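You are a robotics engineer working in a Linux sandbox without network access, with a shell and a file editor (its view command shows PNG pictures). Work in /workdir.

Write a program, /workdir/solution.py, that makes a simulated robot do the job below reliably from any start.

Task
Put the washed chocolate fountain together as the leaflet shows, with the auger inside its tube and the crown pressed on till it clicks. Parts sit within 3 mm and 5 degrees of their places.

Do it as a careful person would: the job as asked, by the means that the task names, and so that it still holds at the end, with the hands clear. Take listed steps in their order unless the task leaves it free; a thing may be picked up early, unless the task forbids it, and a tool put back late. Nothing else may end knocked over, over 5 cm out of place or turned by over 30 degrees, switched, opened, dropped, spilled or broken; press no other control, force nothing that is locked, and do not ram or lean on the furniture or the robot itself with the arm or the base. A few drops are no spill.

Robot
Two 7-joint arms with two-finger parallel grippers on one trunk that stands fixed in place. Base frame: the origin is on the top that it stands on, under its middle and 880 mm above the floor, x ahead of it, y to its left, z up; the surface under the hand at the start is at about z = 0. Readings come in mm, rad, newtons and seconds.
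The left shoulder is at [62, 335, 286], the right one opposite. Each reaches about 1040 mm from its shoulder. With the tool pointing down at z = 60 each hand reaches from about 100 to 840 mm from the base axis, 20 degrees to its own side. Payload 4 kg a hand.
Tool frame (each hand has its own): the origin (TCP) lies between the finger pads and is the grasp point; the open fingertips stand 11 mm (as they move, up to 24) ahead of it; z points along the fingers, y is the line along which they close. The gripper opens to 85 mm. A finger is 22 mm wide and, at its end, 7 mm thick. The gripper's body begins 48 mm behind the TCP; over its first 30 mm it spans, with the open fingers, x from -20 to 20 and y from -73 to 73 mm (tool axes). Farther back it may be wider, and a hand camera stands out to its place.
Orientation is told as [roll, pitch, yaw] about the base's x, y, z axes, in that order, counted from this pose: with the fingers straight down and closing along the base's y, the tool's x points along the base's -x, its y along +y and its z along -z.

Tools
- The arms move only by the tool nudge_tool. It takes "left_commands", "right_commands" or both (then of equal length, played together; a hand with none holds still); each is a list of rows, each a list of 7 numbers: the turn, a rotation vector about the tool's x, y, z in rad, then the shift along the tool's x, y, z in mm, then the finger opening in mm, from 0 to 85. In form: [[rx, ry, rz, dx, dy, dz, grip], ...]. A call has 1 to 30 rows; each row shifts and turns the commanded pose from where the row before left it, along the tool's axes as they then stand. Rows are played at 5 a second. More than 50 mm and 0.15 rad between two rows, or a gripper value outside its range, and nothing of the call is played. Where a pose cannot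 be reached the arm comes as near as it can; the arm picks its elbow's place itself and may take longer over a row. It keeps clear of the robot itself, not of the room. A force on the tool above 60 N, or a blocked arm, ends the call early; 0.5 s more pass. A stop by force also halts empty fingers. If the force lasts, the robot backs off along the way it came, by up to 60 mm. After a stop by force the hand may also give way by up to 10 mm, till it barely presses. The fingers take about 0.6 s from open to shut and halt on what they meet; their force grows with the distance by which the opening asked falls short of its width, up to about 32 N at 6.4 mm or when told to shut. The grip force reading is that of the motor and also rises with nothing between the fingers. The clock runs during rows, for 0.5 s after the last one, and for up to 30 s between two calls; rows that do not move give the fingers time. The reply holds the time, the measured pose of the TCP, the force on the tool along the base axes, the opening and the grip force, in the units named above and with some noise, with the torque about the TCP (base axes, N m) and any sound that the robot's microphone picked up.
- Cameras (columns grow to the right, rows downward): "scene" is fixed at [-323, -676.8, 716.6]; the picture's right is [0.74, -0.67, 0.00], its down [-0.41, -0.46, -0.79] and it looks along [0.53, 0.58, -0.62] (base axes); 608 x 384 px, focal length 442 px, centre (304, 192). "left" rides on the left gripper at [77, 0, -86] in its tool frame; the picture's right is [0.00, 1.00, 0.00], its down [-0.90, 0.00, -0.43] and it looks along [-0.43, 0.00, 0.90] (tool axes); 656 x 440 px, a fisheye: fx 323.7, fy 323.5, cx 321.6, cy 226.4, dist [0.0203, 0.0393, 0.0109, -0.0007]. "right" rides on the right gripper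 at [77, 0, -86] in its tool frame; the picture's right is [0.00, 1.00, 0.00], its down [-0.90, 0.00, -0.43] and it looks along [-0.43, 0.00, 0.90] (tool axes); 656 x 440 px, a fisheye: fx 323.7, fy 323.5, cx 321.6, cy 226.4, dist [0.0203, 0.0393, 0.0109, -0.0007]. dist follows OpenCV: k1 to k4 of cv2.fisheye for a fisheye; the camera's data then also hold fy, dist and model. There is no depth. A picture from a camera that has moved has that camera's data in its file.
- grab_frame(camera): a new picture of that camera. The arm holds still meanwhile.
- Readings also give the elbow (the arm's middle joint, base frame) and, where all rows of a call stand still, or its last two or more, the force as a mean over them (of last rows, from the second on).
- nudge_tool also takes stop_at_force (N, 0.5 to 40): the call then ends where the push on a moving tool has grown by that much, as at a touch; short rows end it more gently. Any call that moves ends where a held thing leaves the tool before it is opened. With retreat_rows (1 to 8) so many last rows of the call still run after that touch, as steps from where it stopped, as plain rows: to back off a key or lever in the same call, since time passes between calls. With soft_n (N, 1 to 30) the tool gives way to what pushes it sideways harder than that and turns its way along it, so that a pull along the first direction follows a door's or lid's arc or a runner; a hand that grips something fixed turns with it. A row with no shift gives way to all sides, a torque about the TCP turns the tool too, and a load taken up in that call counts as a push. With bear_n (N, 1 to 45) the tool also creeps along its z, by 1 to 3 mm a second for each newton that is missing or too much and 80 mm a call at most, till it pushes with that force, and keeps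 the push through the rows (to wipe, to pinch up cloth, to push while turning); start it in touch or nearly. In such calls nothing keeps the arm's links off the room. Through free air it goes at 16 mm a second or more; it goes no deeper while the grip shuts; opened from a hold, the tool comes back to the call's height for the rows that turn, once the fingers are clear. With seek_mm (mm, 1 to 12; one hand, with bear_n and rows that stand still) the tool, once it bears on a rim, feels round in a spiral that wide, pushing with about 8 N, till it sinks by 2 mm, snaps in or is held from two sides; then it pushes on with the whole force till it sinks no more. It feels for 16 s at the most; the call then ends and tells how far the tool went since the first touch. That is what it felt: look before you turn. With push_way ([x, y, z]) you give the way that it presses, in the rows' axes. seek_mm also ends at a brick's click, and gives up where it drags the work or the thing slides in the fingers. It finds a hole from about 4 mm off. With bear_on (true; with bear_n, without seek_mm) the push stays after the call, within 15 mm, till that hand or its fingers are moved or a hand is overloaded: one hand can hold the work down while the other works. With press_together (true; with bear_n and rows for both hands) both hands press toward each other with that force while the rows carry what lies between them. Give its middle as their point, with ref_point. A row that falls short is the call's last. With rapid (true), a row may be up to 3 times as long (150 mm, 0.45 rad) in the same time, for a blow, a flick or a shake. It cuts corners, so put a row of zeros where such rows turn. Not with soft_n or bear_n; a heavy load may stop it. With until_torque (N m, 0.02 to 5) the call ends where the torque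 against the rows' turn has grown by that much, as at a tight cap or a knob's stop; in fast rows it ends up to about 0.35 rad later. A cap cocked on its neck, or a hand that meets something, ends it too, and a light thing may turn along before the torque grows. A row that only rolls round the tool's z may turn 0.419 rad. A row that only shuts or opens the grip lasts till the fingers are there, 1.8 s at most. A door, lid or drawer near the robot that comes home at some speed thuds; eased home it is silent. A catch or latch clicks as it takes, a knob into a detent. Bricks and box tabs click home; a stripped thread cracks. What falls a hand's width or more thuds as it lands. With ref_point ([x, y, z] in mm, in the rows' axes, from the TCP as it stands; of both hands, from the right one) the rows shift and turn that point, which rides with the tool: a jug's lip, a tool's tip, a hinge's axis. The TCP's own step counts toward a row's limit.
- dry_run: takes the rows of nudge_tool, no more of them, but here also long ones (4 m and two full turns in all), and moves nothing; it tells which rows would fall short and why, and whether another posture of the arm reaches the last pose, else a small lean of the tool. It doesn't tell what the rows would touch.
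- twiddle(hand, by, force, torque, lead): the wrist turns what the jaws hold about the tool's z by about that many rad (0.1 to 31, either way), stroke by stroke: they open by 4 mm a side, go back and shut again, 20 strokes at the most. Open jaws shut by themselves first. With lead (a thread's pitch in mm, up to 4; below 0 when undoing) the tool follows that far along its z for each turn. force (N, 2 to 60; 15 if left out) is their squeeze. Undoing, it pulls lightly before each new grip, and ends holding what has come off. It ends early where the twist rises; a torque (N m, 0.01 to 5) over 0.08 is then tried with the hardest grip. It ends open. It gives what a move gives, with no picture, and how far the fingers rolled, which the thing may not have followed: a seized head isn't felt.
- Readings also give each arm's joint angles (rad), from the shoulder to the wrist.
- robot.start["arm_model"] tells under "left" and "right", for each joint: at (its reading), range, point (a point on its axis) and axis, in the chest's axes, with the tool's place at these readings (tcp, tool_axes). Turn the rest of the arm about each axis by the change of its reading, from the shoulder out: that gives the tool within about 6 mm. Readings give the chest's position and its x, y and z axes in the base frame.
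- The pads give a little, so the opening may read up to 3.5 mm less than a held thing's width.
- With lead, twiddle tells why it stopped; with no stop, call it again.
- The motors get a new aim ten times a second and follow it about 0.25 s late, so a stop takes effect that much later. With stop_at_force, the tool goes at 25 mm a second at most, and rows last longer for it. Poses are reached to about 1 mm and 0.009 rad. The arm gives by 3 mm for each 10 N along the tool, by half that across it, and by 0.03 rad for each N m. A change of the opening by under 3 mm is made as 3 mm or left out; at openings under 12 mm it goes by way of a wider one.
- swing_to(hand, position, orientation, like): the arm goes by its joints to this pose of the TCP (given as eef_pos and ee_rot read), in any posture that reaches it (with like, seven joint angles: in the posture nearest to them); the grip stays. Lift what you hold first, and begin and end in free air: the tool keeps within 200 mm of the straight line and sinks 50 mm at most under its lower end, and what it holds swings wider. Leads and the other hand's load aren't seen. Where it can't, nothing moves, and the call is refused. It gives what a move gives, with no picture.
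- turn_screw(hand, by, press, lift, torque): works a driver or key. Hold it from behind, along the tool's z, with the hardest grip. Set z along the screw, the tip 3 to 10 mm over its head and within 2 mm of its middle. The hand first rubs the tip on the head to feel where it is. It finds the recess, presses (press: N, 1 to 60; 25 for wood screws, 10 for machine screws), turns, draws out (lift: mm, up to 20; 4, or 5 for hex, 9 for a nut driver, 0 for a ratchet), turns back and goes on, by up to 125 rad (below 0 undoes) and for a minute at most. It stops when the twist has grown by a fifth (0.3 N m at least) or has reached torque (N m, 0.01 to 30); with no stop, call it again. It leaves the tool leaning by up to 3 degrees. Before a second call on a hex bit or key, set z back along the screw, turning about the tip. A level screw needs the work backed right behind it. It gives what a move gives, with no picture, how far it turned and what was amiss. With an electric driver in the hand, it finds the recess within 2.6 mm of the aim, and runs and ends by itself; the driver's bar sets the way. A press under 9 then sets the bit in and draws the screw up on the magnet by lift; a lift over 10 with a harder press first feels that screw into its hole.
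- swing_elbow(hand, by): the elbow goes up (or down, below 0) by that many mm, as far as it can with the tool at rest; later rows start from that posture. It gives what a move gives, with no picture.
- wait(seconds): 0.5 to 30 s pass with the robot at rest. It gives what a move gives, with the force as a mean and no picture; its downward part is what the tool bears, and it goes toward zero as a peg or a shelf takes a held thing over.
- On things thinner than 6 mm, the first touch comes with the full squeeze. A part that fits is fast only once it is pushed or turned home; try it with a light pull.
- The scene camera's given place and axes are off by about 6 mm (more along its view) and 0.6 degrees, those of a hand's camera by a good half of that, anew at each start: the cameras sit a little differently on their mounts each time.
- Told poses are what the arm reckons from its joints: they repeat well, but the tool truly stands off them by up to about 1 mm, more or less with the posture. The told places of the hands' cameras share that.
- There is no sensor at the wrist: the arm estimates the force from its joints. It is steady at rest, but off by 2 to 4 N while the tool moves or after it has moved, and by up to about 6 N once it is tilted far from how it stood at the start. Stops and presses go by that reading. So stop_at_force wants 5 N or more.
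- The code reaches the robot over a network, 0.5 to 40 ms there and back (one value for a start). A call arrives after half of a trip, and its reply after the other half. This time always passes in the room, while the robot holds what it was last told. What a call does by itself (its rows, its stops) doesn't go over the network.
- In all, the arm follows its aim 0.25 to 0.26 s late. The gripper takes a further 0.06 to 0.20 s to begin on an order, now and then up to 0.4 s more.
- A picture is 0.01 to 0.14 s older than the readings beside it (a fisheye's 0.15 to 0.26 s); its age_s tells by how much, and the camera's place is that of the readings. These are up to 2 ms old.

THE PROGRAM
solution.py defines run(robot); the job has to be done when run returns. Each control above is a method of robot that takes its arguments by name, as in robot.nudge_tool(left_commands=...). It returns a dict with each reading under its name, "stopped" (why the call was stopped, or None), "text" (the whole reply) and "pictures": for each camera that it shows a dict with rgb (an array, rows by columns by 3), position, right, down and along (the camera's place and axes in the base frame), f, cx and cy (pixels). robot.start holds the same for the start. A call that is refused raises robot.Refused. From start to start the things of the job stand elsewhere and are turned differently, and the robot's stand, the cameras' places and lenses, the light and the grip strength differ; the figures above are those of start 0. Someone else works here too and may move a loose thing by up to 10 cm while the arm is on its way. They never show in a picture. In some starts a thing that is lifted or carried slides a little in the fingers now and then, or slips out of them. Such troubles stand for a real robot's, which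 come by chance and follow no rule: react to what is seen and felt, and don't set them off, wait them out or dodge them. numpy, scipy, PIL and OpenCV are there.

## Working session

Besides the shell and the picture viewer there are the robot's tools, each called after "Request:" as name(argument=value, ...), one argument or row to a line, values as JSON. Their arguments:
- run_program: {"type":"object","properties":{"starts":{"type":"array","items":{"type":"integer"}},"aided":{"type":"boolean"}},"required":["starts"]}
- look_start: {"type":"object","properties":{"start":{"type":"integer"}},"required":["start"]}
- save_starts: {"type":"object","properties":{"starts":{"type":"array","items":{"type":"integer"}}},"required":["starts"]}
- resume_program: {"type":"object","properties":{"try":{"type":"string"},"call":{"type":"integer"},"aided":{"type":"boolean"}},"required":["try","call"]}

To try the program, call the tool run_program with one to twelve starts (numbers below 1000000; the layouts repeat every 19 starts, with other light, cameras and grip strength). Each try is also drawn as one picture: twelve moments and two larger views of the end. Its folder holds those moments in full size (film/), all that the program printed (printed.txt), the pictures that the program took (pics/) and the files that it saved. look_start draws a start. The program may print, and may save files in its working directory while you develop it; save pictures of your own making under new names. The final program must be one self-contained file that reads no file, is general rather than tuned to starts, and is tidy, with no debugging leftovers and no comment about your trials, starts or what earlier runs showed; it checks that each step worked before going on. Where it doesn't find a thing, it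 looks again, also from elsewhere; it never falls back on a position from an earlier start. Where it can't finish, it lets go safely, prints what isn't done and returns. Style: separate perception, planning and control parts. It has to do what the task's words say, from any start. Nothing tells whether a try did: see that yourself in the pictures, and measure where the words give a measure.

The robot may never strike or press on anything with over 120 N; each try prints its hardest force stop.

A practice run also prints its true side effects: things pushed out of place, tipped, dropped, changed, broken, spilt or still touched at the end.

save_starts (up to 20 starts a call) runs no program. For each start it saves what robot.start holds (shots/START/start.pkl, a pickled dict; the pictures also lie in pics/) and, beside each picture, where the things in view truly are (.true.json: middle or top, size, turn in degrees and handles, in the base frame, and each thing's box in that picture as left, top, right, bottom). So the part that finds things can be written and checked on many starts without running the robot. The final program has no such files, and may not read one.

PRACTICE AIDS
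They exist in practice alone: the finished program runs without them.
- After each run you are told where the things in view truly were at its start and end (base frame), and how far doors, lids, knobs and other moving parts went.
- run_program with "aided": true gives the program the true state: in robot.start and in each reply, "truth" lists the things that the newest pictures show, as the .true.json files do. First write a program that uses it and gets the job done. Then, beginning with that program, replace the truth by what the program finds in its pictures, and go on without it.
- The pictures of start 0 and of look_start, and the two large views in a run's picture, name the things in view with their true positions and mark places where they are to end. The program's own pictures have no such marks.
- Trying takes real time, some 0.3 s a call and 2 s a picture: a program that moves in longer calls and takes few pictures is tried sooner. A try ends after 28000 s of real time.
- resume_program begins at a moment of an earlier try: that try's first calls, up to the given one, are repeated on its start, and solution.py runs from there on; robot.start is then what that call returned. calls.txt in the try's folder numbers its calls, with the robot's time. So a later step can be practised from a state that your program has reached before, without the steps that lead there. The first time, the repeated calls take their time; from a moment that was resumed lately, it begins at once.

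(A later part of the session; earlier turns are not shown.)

Request:
run_program(
  starts=[8,11,16,1],
  aided=true,
)

```text
start 8: the program ran to its end; ended at 611 s after 284 calls; force stops 0; side effects: none; picture: runs/019_start8/film.png
truly, at the start (base frame, mm): fountain motor base middle [292.0, 107.0, 40.0], turned -87.0 degrees; fountain bowl middle [346.0, -95.0, 16.0], turned 0.0 degrees; fountain auger middle [243.0, -353.0, 76.0], turned -61.0 degrees; fountain tube middle [366.0, -436.0, 16.0], turned 25.0 degrees; spacer collar middle [275.0, 450.0, 18.0], turned -147.0 degrees; large fountain tier middle [391.0, 518.0, 22.0], turned -77.0 degrees; middle fountain tier middle [391.0, 281.0, 23.0], turned -90.0 degrees; small fountain tier middle [271.0, 366.0, 23.0], turned -90.0 degrees; fountain crown middle [271.0, 261.0, 20.0], turned -90.0 degrees; beaker middle [457.0, -478.0, 55.0], turned -63.0 degrees; highball glass middle [480.0, -590.0, 73.0], turned -90.0 degrees; fountain tier board middle [336.0, 366.0, 4.0], turned -90.0 degrees; fountain peg board middle [282.0, -331.0, 14.0], turned -61.0 degrees; spray bottle trigger middle [633.0, -494.0, 225.0], turned to -0.0 degrees (shut 0.0, open 20.0); probe thermometer middle [327.0, -573.0, 9.0], turned -86.0 degrees; spray bottle middle [620.0, -460.0, 135.0], turned 110.0 degrees
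truly, at the end (base frame, mm): fountain motor base middle [292.0, 107.0, 40.0], turned -87.0 degrees; fountain bowl middle [292.0, 108.0, 71.0], turned -112.0 degrees; fountain auger middle [292.0, 107.0, 127.0], turned 30.0 degrees; fountain tube middle [366.0, -436.0, 16.0], turned 25.0 degrees; spacer collar middle [275.0, 450.0, 18.0], turned -147.0 degrees; large fountain tier middle [391.0, 518.0, 22.0], turned -77.0 degrees; middle fountain tier middle [391.0, 281.0, 23.0], turned -90.0 degrees; small fountain tier middle [271.0, 366.0, 23.0], turned -90.0 degrees; fountain crown middle [271.0, 261.0, 20.0], turned -90.0 degrees; hardness meter power button middle [243.0, -654.0, 22.0], slid to -0.0 (shut 0.0, open 4.0); hardness meter middle [247.0, -573.0, 9.0], turned -93.0 degrees; probe thermometer power button middle [332.0, -654.0, 22.0], slid to -0.0 (shut 0.0, open 4.0); probe thermometer middle [327.0, -573.0, 9.0], turned -86.0 degrees; fountain tier board middle [336.0, 366.0, 4.0], turned -90.0 degrees; highball glass middle [480.0, -590.0, 73.0], turned -90.0 degrees; wiping cloth middle [281.0, -821.0, 1.0], its own corners [[216.0, -706.0, 1.0], [212.0, -926.0, 2.0], [224.0, -932.0, 3.0], [220.0, -712.0, 3.0]], 53% lying open
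truly, parts that move: spray bottle trigger turns from 0 (shut) to 20 (open) degrees: -0 at the start, -0 to -0 on the way, -0 at the end; hardness meter power button slides from 0 (shut) to 4 (open) mm: -0 at the start, -0 to -0 on the way, -0 at the end; probe thermometer power button slides from 0 (shut) to 4 (open) mm: -0 at the start, -0 to -0 on the way, -0 at the end; spoon drawer slides from 0 (shut) to 368 (open) mm: 0 at the start, 0 to 0 on the way, 0 at the end; fork drawer slides from 0 (shut) to 368 (open) mm: 0 at the start, 0 to 0 on the way, 0 at the end
Trouble: the bowl slipped out of the right hand
Trouble: the bowl slipped out of the right hand
Trouble: the auger slipped (made)
Trouble: neither hand can take the auger
Trouble: the tube is not where it was
CRASH ValueError: operands could not be broadcast together with shapes (0,0) (3,3) (0,0)

start 11: the program ran to its end; ended at 617 s after 278 calls; force stops 0; side effects: cf tube on the floor; picture: runs/019_start11/film.png
truly, at the start (base frame, mm): fountain motor base middle [289.0, 15.0, 40.0], turned -95.0 degrees; fountain bowl middle [278.0, -168.0, 16.0], turned 86.0 degrees; fountain auger middle [302.0, -410.0, 76.0], turned -76.0 degrees; fountain tube middle [363.0, -534.0, 16.0], turned 12.0 degrees; spacer collar middle [225.0, 380.0, 17.0], turned -4.0 degrees; large fountain tier middle [382.0, 374.0, 23.0], turned -88.0 degrees; middle fountain tier middle [372.0, 186.0, 23.0], turned 179.0 degrees; small fountain tier middle [278.0, 295.0, 23.0], turned -88.0 degrees; fountain crown middle [243.0, 186.0, 20.0], turned -34.0 degrees; coffee cup middle [518.0, -47.0, 33.0], turned -148.0 degrees; cutlery pot middle [625.0, -40.0, 65.0], turned -90.0 degrees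; soup bowl middle [575.0, -195.0, 28.0], turned 64.0 degrees; fountain tier board middle [343.0, 297.0, 4.0], turned -88.0 degrees; chocolate fountain leaflet middle [574.0, 285.0, 133.0], turned -90.0 degrees; fountain peg board middle [345.0, -399.0, 14.0], turned -76.0 degrees
truly, at the end (base frame, mm): fountain motor base middle [289.0, 15.0, 40.0], turned -95.0 degrees; fountain bowl middle [289.0, 15.0, 71.0], turned 130.0 degrees; fountain auger middle [289.0, 15.0, 127.0], turned 76.0 degrees; fountain tube middle [-1498.0, -557.0, -864.0], turned 43.0 degrees; spacer collar middle [225.0, 380.0, 17.0], turned -4.0 degrees; large fountain tier middle [382.0, 374.0, 23.0], turned -88.0 degrees; middle fountain tier middle [372.0, 186.0, 23.0], turned 179.0 degrees; small fountain tier middle [278.0, 295.0, 23.0], turned -88.0 degrees; fountain crown middle [245.0, 206.0, 20.0], turned -28.0 degrees; fountain peg board middle [345.0, -400.0, 14.0], turned -76.0 degrees; soup bowl middle [575.0, -195.0, 28.0], turned 64.0 degrees; coffee cup middle [518.0, -47.0, 33.0], turned -148.0 degrees; small shallow steel pan middle [560.0, -400.0, 33.0], turned -90.0 degrees; fountain tier board middle [343.0, 297.0, 4.0], turned -88.0 degrees; beaker middle [450.0, -560.0, 55.0], turned -90.0 degrees
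truly, parts that move: spray bottle trigger turns from 0 (shut) to 20 (open) degrees: -0 at the start, -0 to -0 on the way, -0 at the end; hardness meter power button slides from 0 (shut) to 4 (open) mm: -0 at the start, -0 to -0 on the way, -0 at the end; probe thermometer power button slides from 0 (shut) to 4 (open) mm: -0 at the start, -0 to -0 on the way, -0 at the end; fork drawer slides from 0 (shut) to 368 (open) mm: 0 at the start, 0 to 0 on the way, 0 at the end
Trouble: the auger slipped (made)
Trouble: the auger slipped out of the right hand
Trouble: the tube slipped (made)
CRASH ValueError: operands could not be broadcast together with shapes (0,0) (3,3) (0,0)

start 16: the program ran to its end; ended at 352 s after 131 calls; force stops 0; side effects: none; picture: runs/019_start16/film.png
truly, at the start (base frame, mm): fountain motor base middle [277.0, 34.0, 40.0], turned -94.0 degrees; fountain bowl middle [294.0, -193.0, 16.0], turned 128.0 degrees; fountain auger middle [279.0, -404.0, 76.0], turned -91.0 degrees; fountain tube middle [343.0, -539.0, 17.0], turned 178.0 degrees; spacer collar middle [233.0, 427.0, 18.0], turned 45.0 degrees; large fountain tier middle [370.0, 370.0, 23.0], turned -89.0 degrees; middle fountain tier middle [386.0, 210.0, 23.0], turned -89.0 degrees; small fountain tier middle [246.0, 299.0, 23.0], turned 102.0 degrees; fountain crown middle [266.0, 188.0, 20.0], turned -89.0 degrees; fountain peg board middle [324.0, -404.0, 14.0], turned -91.0 degrees; beaker middle [450.0, -560.0, 55.0], turned -90.0 degrees; small shallow steel pan middle [560.0, -400.0, 33.0], turned -90.0 degrees; spray bottle trigger middle [633.0, -594.0, 225.0], turned to -0.0 degrees (shut 0.0, open 20.0); spray bottle middle [620.0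, -560.0, 135.0], turned 110.0 degrees; highball glass middle [480.0, -690.0, 73.0], turned -90.0 degrees; probe thermometer middle [325.0, -673.0, 9.0], turned -85.0 degrees
truly, at the end (base frame, mm): fountain motor base middle [277.0, 34.0, 40.0], turned -94.0 degrees; fountain bowl middle [277.0, 34.0, 71.0], turned 99.0 degrees; fountain auger middle [235.0, -69.0, 11.0], turned -156.0 degrees; fountain tube middle [343.0, -539.0, 17.0], turned 178.0 degrees; spacer collar middle [233.0, 427.0, 18.0], turned 45.0 degrees; large fountain tier middle [370.0, 370.0, 23.0], turned -89.0 degrees; middle fountain tier middle [386.0, 210.0, 23.0], turned -89.0 degrees; small fountain tier middle [246.0, 299.0, 23.0], turned 102.0 degrees; fountain crown middle [266.0, 188.0, 20.0], turned -89.0 degrees; hardness meter middle [247.0, -673.0, 9.0], turned -93.0 degrees; hardness meter power button middle [243.0, -754.0, 22.0], slid to -0.0 (shut 0.0, open 4.0); probe thermometer middle [325.0, -673.0, 9.0], turned -85.0 degrees; probe thermometer power button middle [333.0, -754.0, 22.0], slid to -0.0 (shut 0.0, open 4.0); beaker middle [450.0, -560.0, 55.0], turned -90.0 degrees; highball glass middle [480.0, -690.0, 73.0], turned -90.0 degrees; fountain peg board middle [324.0, -404.0, 14.0], turned -91.0 degrees
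truly, parts that move: spray bottle trigger turns from 0 (shut) to 20 (open) degrees: -0 at the start, -0 to -0 on the way, -0 at the end; hardness meter power button slides from 0 (shut) to 4 (open) mm: -0 at the start, -0 to -0 on the way, -0 at the end; probe thermometer power button slides from 0 (shut) to 4 (open) mm: -0 at the start, -0 to -0 on the way, -0 at the end; spoon drawer slides from 0 (shut) to 368 (open) mm: 0 at the start, 0 to 0 on the way, 0 at the end
Trouble: the auger slipped out of the right hand
Trouble: neither hand can take the auger
Trouble: neither hand can take the auger
Trouble: neither hand can take the auger
Not done: the auger is not fitted; the tube is not fitted; the spacer collar is not fitted; the large tier is not fitted; the middle tier is not fitted; the small tier is not fitted; the crown is not fitted; the crown has not clicked home

start 1: the program ran to its end; ended at 510 s after 230 calls; force stops 0; side effects: none; picture: runs/019_start1/film.png
truly, at the start (base frame, mm): fountain motor base middle [272.0, 42.0, 40.0], turned -91.0 degrees; fountain bowl middle [251.0, -194.0, 16.0], turned 90.0 degrees; fountain auger middle [293.0, -438.0, 76.0], turned -97.0 degrees; fountain tube middle [426.0, -321.0, 71.0], turned 88.0 degrees; spacer collar middle [323.0, 447.0, 15.0], turned -56.0 degrees; large fountain tier middle [404.0, 331.0, 23.0], turned 174.0 degrees; middle fountain tier middle [400.0, 205.0, 23.0], turned -90.0 degrees; small fountain tier middle [280.0, 290.0, 23.0], turned -90.0 degrees; fountain crown middle [292.0, 164.0, 20.0], turned -46.0 degrees; fountain peg board middle [338.0, -443.0, 14.0], turned -97.0 degrees; beaker middle [450.0, -560.0, 55.0], turned -90.0 degrees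; small shallow steel pan middle [560.0, -400.0, 33.0], turned -90.0 degrees; spray bottle trigger middle [633.0, -594.0, 225.0], turned to -0.0 degrees (shut 0.0, open 20.0); fountain tier board middle [345.0, 290.0, 4.0], turned -90.0 degrees; spray bottle middle [620.0, -560.0, 135.0], turned 110.0 degrees; highball glass middle [480.0, -690.0, 73.0], turned -90.0 degrees
truly, at the end (base frame, mm): fountain motor base middle [272.0, 42.0, 40.0], turned -91.0 degrees; fountain bowl middle [272.0, 42.0, 71.0], turned -102.0 degrees; fountain auger middle [290.0, -329.0, 68.0], turned 150.0 degrees; fountain tube middle [426.0, -321.0, 71.0], turned 88.0 degrees; spacer collar middle [323.0, 447.0, 15.0], turned -56.0 degrees; large fountain tier middle [404.0, 331.0, 23.0], turned 174.0 degrees; middle fountain tier middle [400.0, 205.0, 23.0], turned -90.0 degrees; small fountain tier middle [280.0, 290.0, 23.0], turned -90.0 degrees; fountain crown middle [292.0, 164.0, 20.0], turned -46.0 degrees; hardness meter middle [247.0, -673.0, 9.0], turned -93.0 degrees; hardness meter power button middle [243.0, -754.0, 22.0], slid to -0.0 (shut 0.0, open 4.0); probe thermometer middle [327.0, -673.0, 9.0], turned -86.0 degrees; probe thermometer power button middle [332.0, -754.0, 22.0], slid to -0.0 (shut 0.0, open 4.0); beaker middle [450.0, -560.0, 55.0], turned -90.0 degrees; fountain peg board middle [338.0, -443.0, 14.0], turned -97.0 degrees; highball glass middle [480.0, -690.0, 73.0], turned -90.0 degrees
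truly, parts that move: spray bottle trigger turns from 0 (shut) to 20 (open) degrees: -0 at the start, -0 to -0 on the way, -0 at the end; hardness meter power button slides from 0 (shut) to 4 (open) mm: -0 at the start, -0 to -0 on the way, -0 at the end; probe thermometer power button slides from 0 (shut) to 4 (open) mm: -0 at the start, -0 to -0 on the way, -0 at the end; fork drawer slides from 0 (shut) to 368 (open) mm: 0 at the start, 0 to 0 on the way, 0 at the end; spoon drawer slides from 0 (shut) to 368 (open) mm: 0 at the start, 0 to 0 on the way, 0 at the end
Trouble: the bowl is not where it was
Trouble: the auger slipped (made)
Trouble: the fingers did not close on the auger alone
Trouble: the auger is not where it was
Not done: the auger is not fitted; the tube is not fitted; the spacer collar is not fitted; the large tier is not fitted; the middle tier is not fitted; the small tier is not fitted; the crown is not fitted; the crown has not clicked home
```

```bash
cd /workdir && for r in 019_start8 019_start11 019_start16 019_start1; do echo "== $r"; sed -n '/PICK bowl/,$p' runs/$r/log.txt | grep -E "DROP|TROUBLE|SEARCH|candidates|closer|MOVED|PICK|gripped|SET DOWN|  ! |spots|way out|CRASH" | sed -E 's/(> <[^>]*>) <.*/\1/; s/the commanded pose.*//' | cut -c1-165 | head -${1:-42}; done
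```

```text
== 019_start8
166 PICK bowl right cost 2.11 lean 0.40 depth 25 toward [0.8,-0.6,0.0]   
174 gripped 42.40 [-0.5,0.5,0.7] [-0.6,-0.8,0.2]
175   ! ['stopped in row 5 (right hand): the held thing left the tool; 
175 TROUBLE the bowl slipped out of the right hand
179 SEARCH bowl <bow 0.00 [346.1,-94.8,95.8] t0.2 err[1.1,1.2,79.8]>
189 candidates <bow 0.61 [344.1,-96.5,16.2] t0.0 err[-0.9,-0.5,0.2]>
196 PICK bowl right cost 1.88 lean 0.40 depth 25 toward [0.8,-0.7,-0.0]   
203 gripped 41.20 [-0.2,0.2,0.5] [0.5,-0.2,0.1]
217   ! ['heard: thud', 'stopped in row 5 (right hand): the held thing left the tool; 
217 TROUBLE the bowl slipped out of the right hand
220 SEARCH bowl <bow 0.59 [230.1,-124.4,124.3] t0.3 err[5.1,-18.4,108.3]>
238 candidates <bow 0.65 [223.6,-105.5,16.0] t0.0 err[-1.4,0.5,0.0]>
251 PICK bowl right cost 1.31 lean 0.20 depth 25 toward [0.4,-0.9,-0.0]   
259 gripped 42.00 [-1.0,0.3,0.5] [0.4,-0.0,0.5]
300 PICK auger left cost 1.41 lean 0.20 depth 38 toward [0.6,-0.8,0.0]   
308 gripped 23.10 [0.2,-0.4,2.8] [1.1,-0.6,-0.9]
310 DROP auger from [243.2,-352.4,174.6]
314   ! ['heard: thud']
316 DROPPED at [276.6,-33.7,188.4]
316 TROUBLE the auger slipped (made)
318 SEARCH auger <aug 0.54 [276.6,-33.7,188.4] t2.0 err[-86.4,-38.7,177.4] T90>
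341 candidates <aug 0.54 [361.3,4.3,11.9] t90.0 err[-1.7,-0.7,0.9] T90>
358 spots 11.90 [320.0,-165.0,0.0] [170.0,-105.0,0.0] [200.0,-60.0,0.0] [320.0,-105.0,0.0]
358 spots 65.00
358 TROUBLE neither hand can take the auger
358 SEARCH auger <aug 0.54 [361.3,4.3,11.9] t90.0 err[-1.7,-0.7,0.9] T90>
373 candidates <aug 0.52 [362.1,4.2,12.0] t90.0 err[-0.9,-0.8,1.0] T90> <aug 0.12 [550.4,79.7,11.9] t90.0 err[187.4,74.7,0.9] T90>
378 spots 11.90 [290.0,-165.0,0.0] [260.0,-225.0,0.0] [230.0,-120.0,0.0] [275.0,-90.0,0.0]
378 spots 65.00 [260.0,-195.0,0.0]
388 PICK auger left cost 6.04 lean 1.30 depth 38 toward [-0.0,0.0,-1.0] foot  lay
395 gripped 22.90 [0.7,1.5,0.8] [0.5,0.5,0.3]
409 SET DOWN <aug 0.00 [260.2,-196.1,11.9] t90.0 err[1.2,-0.1,-0.1] T90>
432 spots 11.90 [290.0,-60.0,0.0] [290.0,-420.0,0.0] [290.0,-480.0,0.0] [320.0,-180.0,0.0]
432 spots 65.00 [200.0,-480.0,0.0]
441 PICK auger right cost 2.16 lean 1.05 depth 38 toward [-0.0,-0.0,-1.0]   
449 gripped 22.90 [-0.1,-0.1,0.9] [-0.1,-0.4,-0.4]
467 SET DOWN <aug 0.00 [290.2,-420.0,67.5] t0.0 err[-0.8,-1.0,-0.5]>
474 PICK auger right cost 1.81 lean 0.20 depth 38 toward [0.3,1.0,0.0]   
482 gripped 23.50 [-1.2,-0.8,-0.7] [0.6,0.3,0.7]
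518 spots 16.30 [230.0,-135.0,0.0] [260.0,-180.0,0.0] [215.0,-210.0,0.0] [290.0,-120.0,0.0]
518 spots 65.00 [245.0,-180.0,0.0] [215.0,-135.0,0.0] [170.0,-105.0,0.0]
534 PICK tube left cost 4.58 lean 1.05 depth 36 toward [0.3,0.0,-1.0]   
== 019_start11
153 PICK bowl right cost 1.56 lean 0.20 depth 25 toward [0.3,-1.0,0.0]   
161 gripped 41.60 [1.0,-0.3,0.4] [-0.7,0.5,-0.8]
192 PICK auger right cost 2.06 lean 0.20 depth 38 toward [0.5,0.9,0.0]   
199 gripped 23.20 [1.2,0.4,-0.3] [-0.3,0.2,-0.6]
201 DROP auger from [302.3,-409.2,175.2]
204   ! ['heard: thud']
205 DROPPED at [300.0,-308.6,215.3]
205 TROUBLE the auger slipped (made)
207 SEARCH auger <aug 0.52 [300.0,-308.5,215.3] t9.8 err[25.0,-64.5,204.3] T90>
218 candidates <aug 0.27 [276.4,-243.9,11.9] t90.0 err[1.4,0.1,0.9] T90> <aug 0.09 [387.8,-465.3,75.4] t3.5 err[112.8,-221.3,64.4] T90>
243   closer <aug 0.38 [275.8,-244.0,11.8] t90.0 err[0.8,-0.0,0.8] T90>
248 spots 11.90 [200.0,-360.0,0.0] [320.0,-150.0,0.0] [170.0,-405.0,0.0] [335.0,-240.0,0.0]
248 spots 65.00
255 PICK auger right cost 1.85 lean 1.05 depth 38 toward [-0.0,-0.0,-1.0]   
263 gripped 22.80 [-0.5,-0.4,-0.5] [-0.5,-0.0,0.1]
272   ! ['heard: thud', 'stopped in row 8 (right hand): the held thing left the tool; 
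272 TROUBLE the auger slipped out of the right hand
274 SEARCH auger <aug 0.60 [200.2,-359.8,175.0] t0.3 err[24.2,91.2,163.0] T90>
286 candidates <aug 0.27 [175.9,-450.0,11.9] t90.0 err[-0.1,1.0,-0.1] T90> <aug 0.09 [337.3,-511.9,32.0] t66.1 err[161.3,-60.9,20.0] T90>
312   closer <aug 0.39 [174.9,-449.6,9.7] t90.4 err[-1.1,1.4,-2.3] T90>
327 spots 11.90 [290.0,-285.0,0.0] [245.0,-255.0,0.0] [290.0,-225.0,0.0] [335.0,-315.0,0.0]
327 spots 65.00 [320.0,-270.0,0.0]
337 PICK auger right cost 2.00 lean 1.05 depth 38 toward [0.0,0.0,-1.0]   
345 gripped 22.80 [2.2,1.6,0.9] [0.1,0.1,0.3]
363 SET DOWN <aug 0.00 [289.2,-285.4,67.5] t0.0 err[-1.8,-0.4,-0.5] T1>
374 PICK auger right cost 1.75 lean 0.20 depth 38 toward [0.3,-1.0,0.0]   
382 gripped 23.70 [-0.5,0.4,-0.6] [-0.5,-0.4,0.8]
405 spots 16.30 [290.0,-225.0,0.0] [245.0,-195.0,0.0] [320.0,-270.0,0.0] [290.0,-165.0,0.0]
405 spots 65.00 [290.0,-225.0,0.0] [335.0,-255.0,0.0] [335.0,-195.0,0.0]
422 PICK tube right cost 5.94 lean 1.05 depth 20 toward [0.3,0.1,-1.0]   
430 gripped 32.80 [2.0,0.7,0.2] [0.7,-0.6,-0.1]
448 SET DOWN <tub 0.00 [289.8,-224.8,71.0] t0.0 err[-0.2,0.2,0.0]>
463 PICK tube right cost 1.49 lean 0.40 depth 36 toward [0.3,-1.0,0.0]   
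471 gripped 32.80 [0.7,-0.3,1.1] [-0.1,0.5,-0.5]
477 DROP tube from [199.6,-9.1,285.0]
478   ! ['heard: thud']
480   MOVED fountain crown [243.0, 186.0, 20.0] [245.0, 206.0, 20.0] T 0 0
480   ! ['heard: thud']
480 DROPPED at [268.1,8.0,284.0]
480 TROUBLE the tube slipped (made)
481   ! ['heard: thud, thud, thud']
482 SEARCH tube <tub 0.42 [268.1,8.0,284.1] t0.2 err[986.1,-49.0,1147.1] T90>
== 019_start16
130 PICK bowl left cost 1.16 lean 0.20 depth 25 toward [0.5,0.9,-0.0]   
138 gripped 41.60 [-0.5,-0.5,1.3] [0.5,0.2,-0.3]
171 PICK auger right cost 1.83 lean 0.20 depth 38 toward [0.3,1.0,0.0]   
178 gripped 22.80 [0.9,-0.3,-0.5] [-0.3,-0.1,-0.1]
184   ! ['heard: thud', 'stopped (right hand): the held thing left the tool; 
184 TROUBLE the auger slipped out of the right hand
186 SEARCH auger <aug 0.56 [240.2,-160.4,191.3] t11.0 err[5.2,-91.4,180.3] T90>
199 candidates <aug 0.33 [235.0,-69.1,11.9] t90.0 err[0.0,-0.1,0.9] T90> <aug 0.16 [88.3,-350.9,75.5] t0.0 err[-146.7,-281.9,64.5] T90>
223   closer <aug 0.50 [234.1,-69.5,11.9] t90.0 err[-0.9,-0.5,0.9] T90>
226 spots 11.90 [290.0,-255.0,0.0] [335.0,-135.0,0.0] [320.0,-300.0,0.0] [320.0,-210.0,0.0]
226 spots 65.00
226 TROUBLE neither hand can take the auger
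226 SEARCH auger <aug 0.50 [234.1,-69.5,11.9] t90.0 err[-0.9,-0.5,0.9] T90>
237 candidates <aug 0.43 [234.4,-69.5,11.9] t90.0 err[-0.6,-0.5,0.9] T90> <aug 0.08 [339.8,118.7,107.5] t79.6 err[104.8,187.7,96.5] T90>
257   closer <aug 0.48 [234.2,-69.7,11.9] t90.0 err[-0.8,-0.7,0.9] T90>
263 spots 11.90 [290.0,-255.0,0.0] [335.0,-135.0,0.0] [320.0,-210.0,0.0] [320.0,-300.0,0.0]
263 spots 65.00
263 TROUBLE neither hand can take the auger
263 SEARCH auger <aug 0.48 [234.2,-69.7,11.9] t90.0 err[-0.8,-0.7,0.9] T90>
278 candidates <aug 0.46 [233.0,-70.0,15.9] t90.8 err[-2.0,-1.0,4.9] T90> <aug 0.13 [293.3,-15.3,121.7] t57.7 err[58.3,53.7,110.7] T90>
306   closer <aug 0.47 [233.9,-69.1,11.9] t90.0 err[-1.1,-0.1,0.9] T90>
312 spots 11.90 [290.0,-255.0,0.0] [335.0,-135.0,0.0] [320.0,-210.0,0.0] [320.0,-300.0,0.0]
312 spots 65.00
312 TROUBLE neither hand can take the auger
312 SEARCH auger <aug 0.47 [233.9,-69.1,11.9] t90.0 err[-1.1,-0.1,0.9] T90>
321 candidates <aug 0.40 [233.4,-68.8,11.9] t90.0 err[-1.6,0.2,0.9] T90> <aug 0.08 [315.1,118.4,138.2] t45.2 err[80.1,187.4,127.2] T90>
343   closer <aug 0.47 [233.9,-69.4,11.9] t90.0 err[-1.1,-0.4,0.9] T90>
== 019_start1
125 PICK bowl right cost 1.94 lean 0.20 depth 25 toward [-0.2,-1.0,-0.0]   
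127   MOVED fountain bowl [251.0, -194.0, 16.0] [251.0, -214.0, 16.0] T 0 0
127   MOVED fountain bowl [251.0, -214.0, 16.0] [253.0, -274.0, 16.0] T 0 0
127 TROUBLE the bowl is not where it was
129 SEARCH bowl <bow 0.56 [250.5,-194.8,16.1] t0.0 err[-2.5,82.2,0.1]>
140 candidates <bow 0.62 [252.7,-276.9,16.0] t0.0 err[-0.3,0.1,0.0]>
163 PICK bowl left cost 1.64 lean 0.40 depth 25 toward [0.8,-0.5,0.0]   
170 gripped 42.30 [1.2,1.5,-2.3] [0.7,0.3,0.4]
224 PICK auger right cost 1.95 lean 0.20 depth 38 toward [0.5,0.9,0.0]   
232 gripped 23.10 [0.6,-0.2,1.7] [0.0,-0.0,-0.0]
234 DROP auger from [293.6,-438.7,240.8]
237   ! ['heard: thud']
238 DROPPED at [238.5,-277.0,251.5]
238 TROUBLE the auger slipped (made)
240 SEARCH auger <aug 0.49 [238.5,-277.0,251.5] t13.9 err[55.5,4.0,240.5] T90>
248 candidates <aug 0.44 [183.8,-281.4,11.9] t90.0 err[0.8,-0.4,0.9] T90> <aug 0.22 [87.3,-349.9,67.5] t0.0 err[-95.7,-68.9,56.5] T90>
279   closer <aug 0.42 [183.9,-281.6,11.9] t90.0 err[0.9,-0.6,0.9] T90>
286 spots 11.90 [290.0,-210.0,0.0] [290.0,-150.0,0.0] [320.0,-255.0,0.0] [245.0,-180.0,0.0]
286 spots 65.00 [290.0,-165.0,0.0] [305.0,-225.0,0.0]
301 PICK auger right cost 6.48 lean -0.60 depth 20 toward [-0.0,-0.0,-1.0]   
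308   ! ["right hand out of reach, approached as far as the arm can: row 9 (row 9: the arm would meet the robot's body; short by 3.0 mm and 0.0 rad)"]
310 gripped 13.60 [0.9,-1.6,-0.8] [-0.4,-0.0,-2.9]
312 TROUBLE the fingers did not close on the auger alone
314 SEARCH auger <aug 0.54 [182.7,-281.4,11.9] t90.0 err[-0.3,-0.4,0.9] T90>
324 candidates <aug 0.46 [184.2,-281.6,11.9] t90.0 err[1.2,-0.6,0.9] T90> <aug 0.08 [98.4,-321.5,67.5] t0.0 err[-84.6,-40.5,56.5] T90>
353   closer <aug 0.41 [183.8,-281.7,11.8] t90.0 err[0.8,-0.7,0.8] T90>
358 spots 11.90 [290.0,-150.0,0.0] [290.0,-210.0,0.0] [305.0,-270.0,0.0] [245.0,-180.0,0.0]
358 spots 65.00 [290.0,-165.0,0.0] [305.0,-225.0,0.0]
375 PICK auger left cost 6.62 lean 1.55 depth 38 toward [-0.0,-0.0,-1.0] foot  lay
384 gripped 22.80 [0.8,1.1,-1.4] [0.3,0.6,-0.1]
398 SET DOWN <aug 0.00 [290.5,-165.8,11.9] t90.0 err[0.5,0.2,-0.1] T89>
414 spots 11.90 [215.0,-330.0,0.0] [230.0,-120.0,0.0] [335.0,-210.0,0.0] [185.0,-285.0,0.0]
414 spots 65.00
426 PICK auger right cost 4.98 lean 1.05 depth 64 toward [-0.0,0.0,-1.0]  low 
427 TROUBLE the auger is not where it was
429 SEARCH auger <aug 0.00 [290.5,-165.8,11.9] t90.0 err[1.5,0.2,0.9] T90>
440 candidates <aug 0.43 [288.9,-166.1,11.9] t90.0 err[-0.1,-0.1,0.9] T90> <aug 0.22 [95.0,-323.2,75.5] t0.0 err[-194.0,-157.2,64.5] T90>
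460   closer <aug 0.45 [289.1,-166.0,11.9] t90.0 err[0.1,-0.0,0.9] T90>
465 spots 11.90 [290.0,-330.0,0.0] [230.0,-330.0,0.0] [230.0,-390.0,0.0] [320.0,-285.0,0.0]
465 spots 65.00
475 PICK auger right cost 5.32 lean -1.05 depth 64 toward [-0.0,0.0,-1.0]  low 
482 gripped 22.80 [0.8,-0.6,2.0] [0.2,-0.3,0.8]
```

```bash
cd /workdir; ls; wc -l src/*.py; cat build.sh; cat dev/drops.py; ls runs | tail -20
```

```text
build.sh
dev
lib.py
mont.py
pics
runs
shots
solution.py
src
start0
truth.py
v
    90 src/00_head.py
   140 src/10_shapes.py
    49 src/11_kit.py
   191 src/20_camera.py
   292 src/30_find.py
   293 src/40_kin.py
    35 src/45_plan.py
   248 src/46_transfer.py
    55 src/50_scene.py
   176 src/60_hand.py
    68 src/62_arms.py
   188 src/64_scout.py
   293 src/70_job.py
  2118 total
#!/bin/sh
# lib.py: all with notes; solution.py: debug build, or with "final" the clean one
cd /workdir; cat src/*.py > lib.py
if [ "$1" = final ]; then grep -v '#dbg$' lib.py > solution.py; else cat lib.py dev/dbg.py $1 > solution.py; fi
printf '\ndef note(*a): pass\n' >> lib.py

# dev only: open the fingers at a random moment of carrying, once for each part
import random as _random
_DROP=dict(t=None,done=set(),rng=None,which=None)
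_DROP_SHAPES=ORDER
Job.MOST_STEPS=8
_pick=Job.pick
def _dpick(self,shape,sites):
    r=_pick(self,shape,sites); rng=_DROP['rng']
    if shape in _DROP['which'] and shape not in _DROP['done'] and sites[0].stack:
        _DROP['t']=_now[0]+rng.uniform(0.6,6.5); _DROP['done'].add(shape)
    return r
Job.pick=_dpick
_lower=Job.lower
def _dlower(self,hand,site):
    if _DROP['t']: _DROP['t']=None; note('DROP missed')
    return _lower(self,hand,site)
Job.lower=_dlower
def _letfall(self,rows):
    _DROP['t']=None; w=self.load.shape.width+25.
    note('DROP',self.load.shape.name,'from',self.carried.middle)
    self._read(self.robot.nudge_tool(**{self.side+'_commands':[r[:6]+[w] for r in rows[1]] if not rows[0] else rows[0]+[r[:6]+[w] for r in rows[1]]}))
    self._read(self.robot.nudge_tool(**{self.side+'_commands':[[0.]*7]*2}))
    note('DROPPED at',self.carried.middle)
    raise Trouble(f"the {self.load.shape.name} slipped (made)")
_play=Hand.play
def _dplay(self,rows,**o):
    if self.load and _DROP['t'] and not o and any(rows[0][:6]):
        k=max(0,int((_DROP['t']-_now[0])/0.2))
        if k<min(len(rows),27): _letfall(self,(rows[:k],(rows[k:k+3]+[[0.]*7]*3)[:3]))
    return _play(self,rows,**o)
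Hand.play=_dplay
_sw2=Hand.swing
def _dsw2(self,goal):
    if self.load and _DROP['t']:
        f=(_DROP['t']-_now[0])/(1+np.abs(goal-self.q).max()*1.3)
        if f<1:
            _sw2(self,self.q+(goal-self.q)*max(f,0.1)); _letfall(self,([],[[0.]*7]*3))
    return _sw2(self,goal)
Hand.swing=_dsw2
_run2=run
def run(robot):
    _DROP['rng']=_random.Random(int(robot.start['pictures']['scene']['rgb'].sum())+_SEED)
    _DROP['which']=_WHICH(_DROP['rng'])
    _run2(robot)
_SEED=1
_WHICH=lambda r: ORDER[1:]
015_start10
015_start11
015_start12
015_start8
016_start10
016_start11
016_start12
016_start8
017_start11
017_start12
017_start16
017_start8
018_start1
018_start11
018_start16
018_start8
019_start1
019_start11
019_start16
019_start8
```

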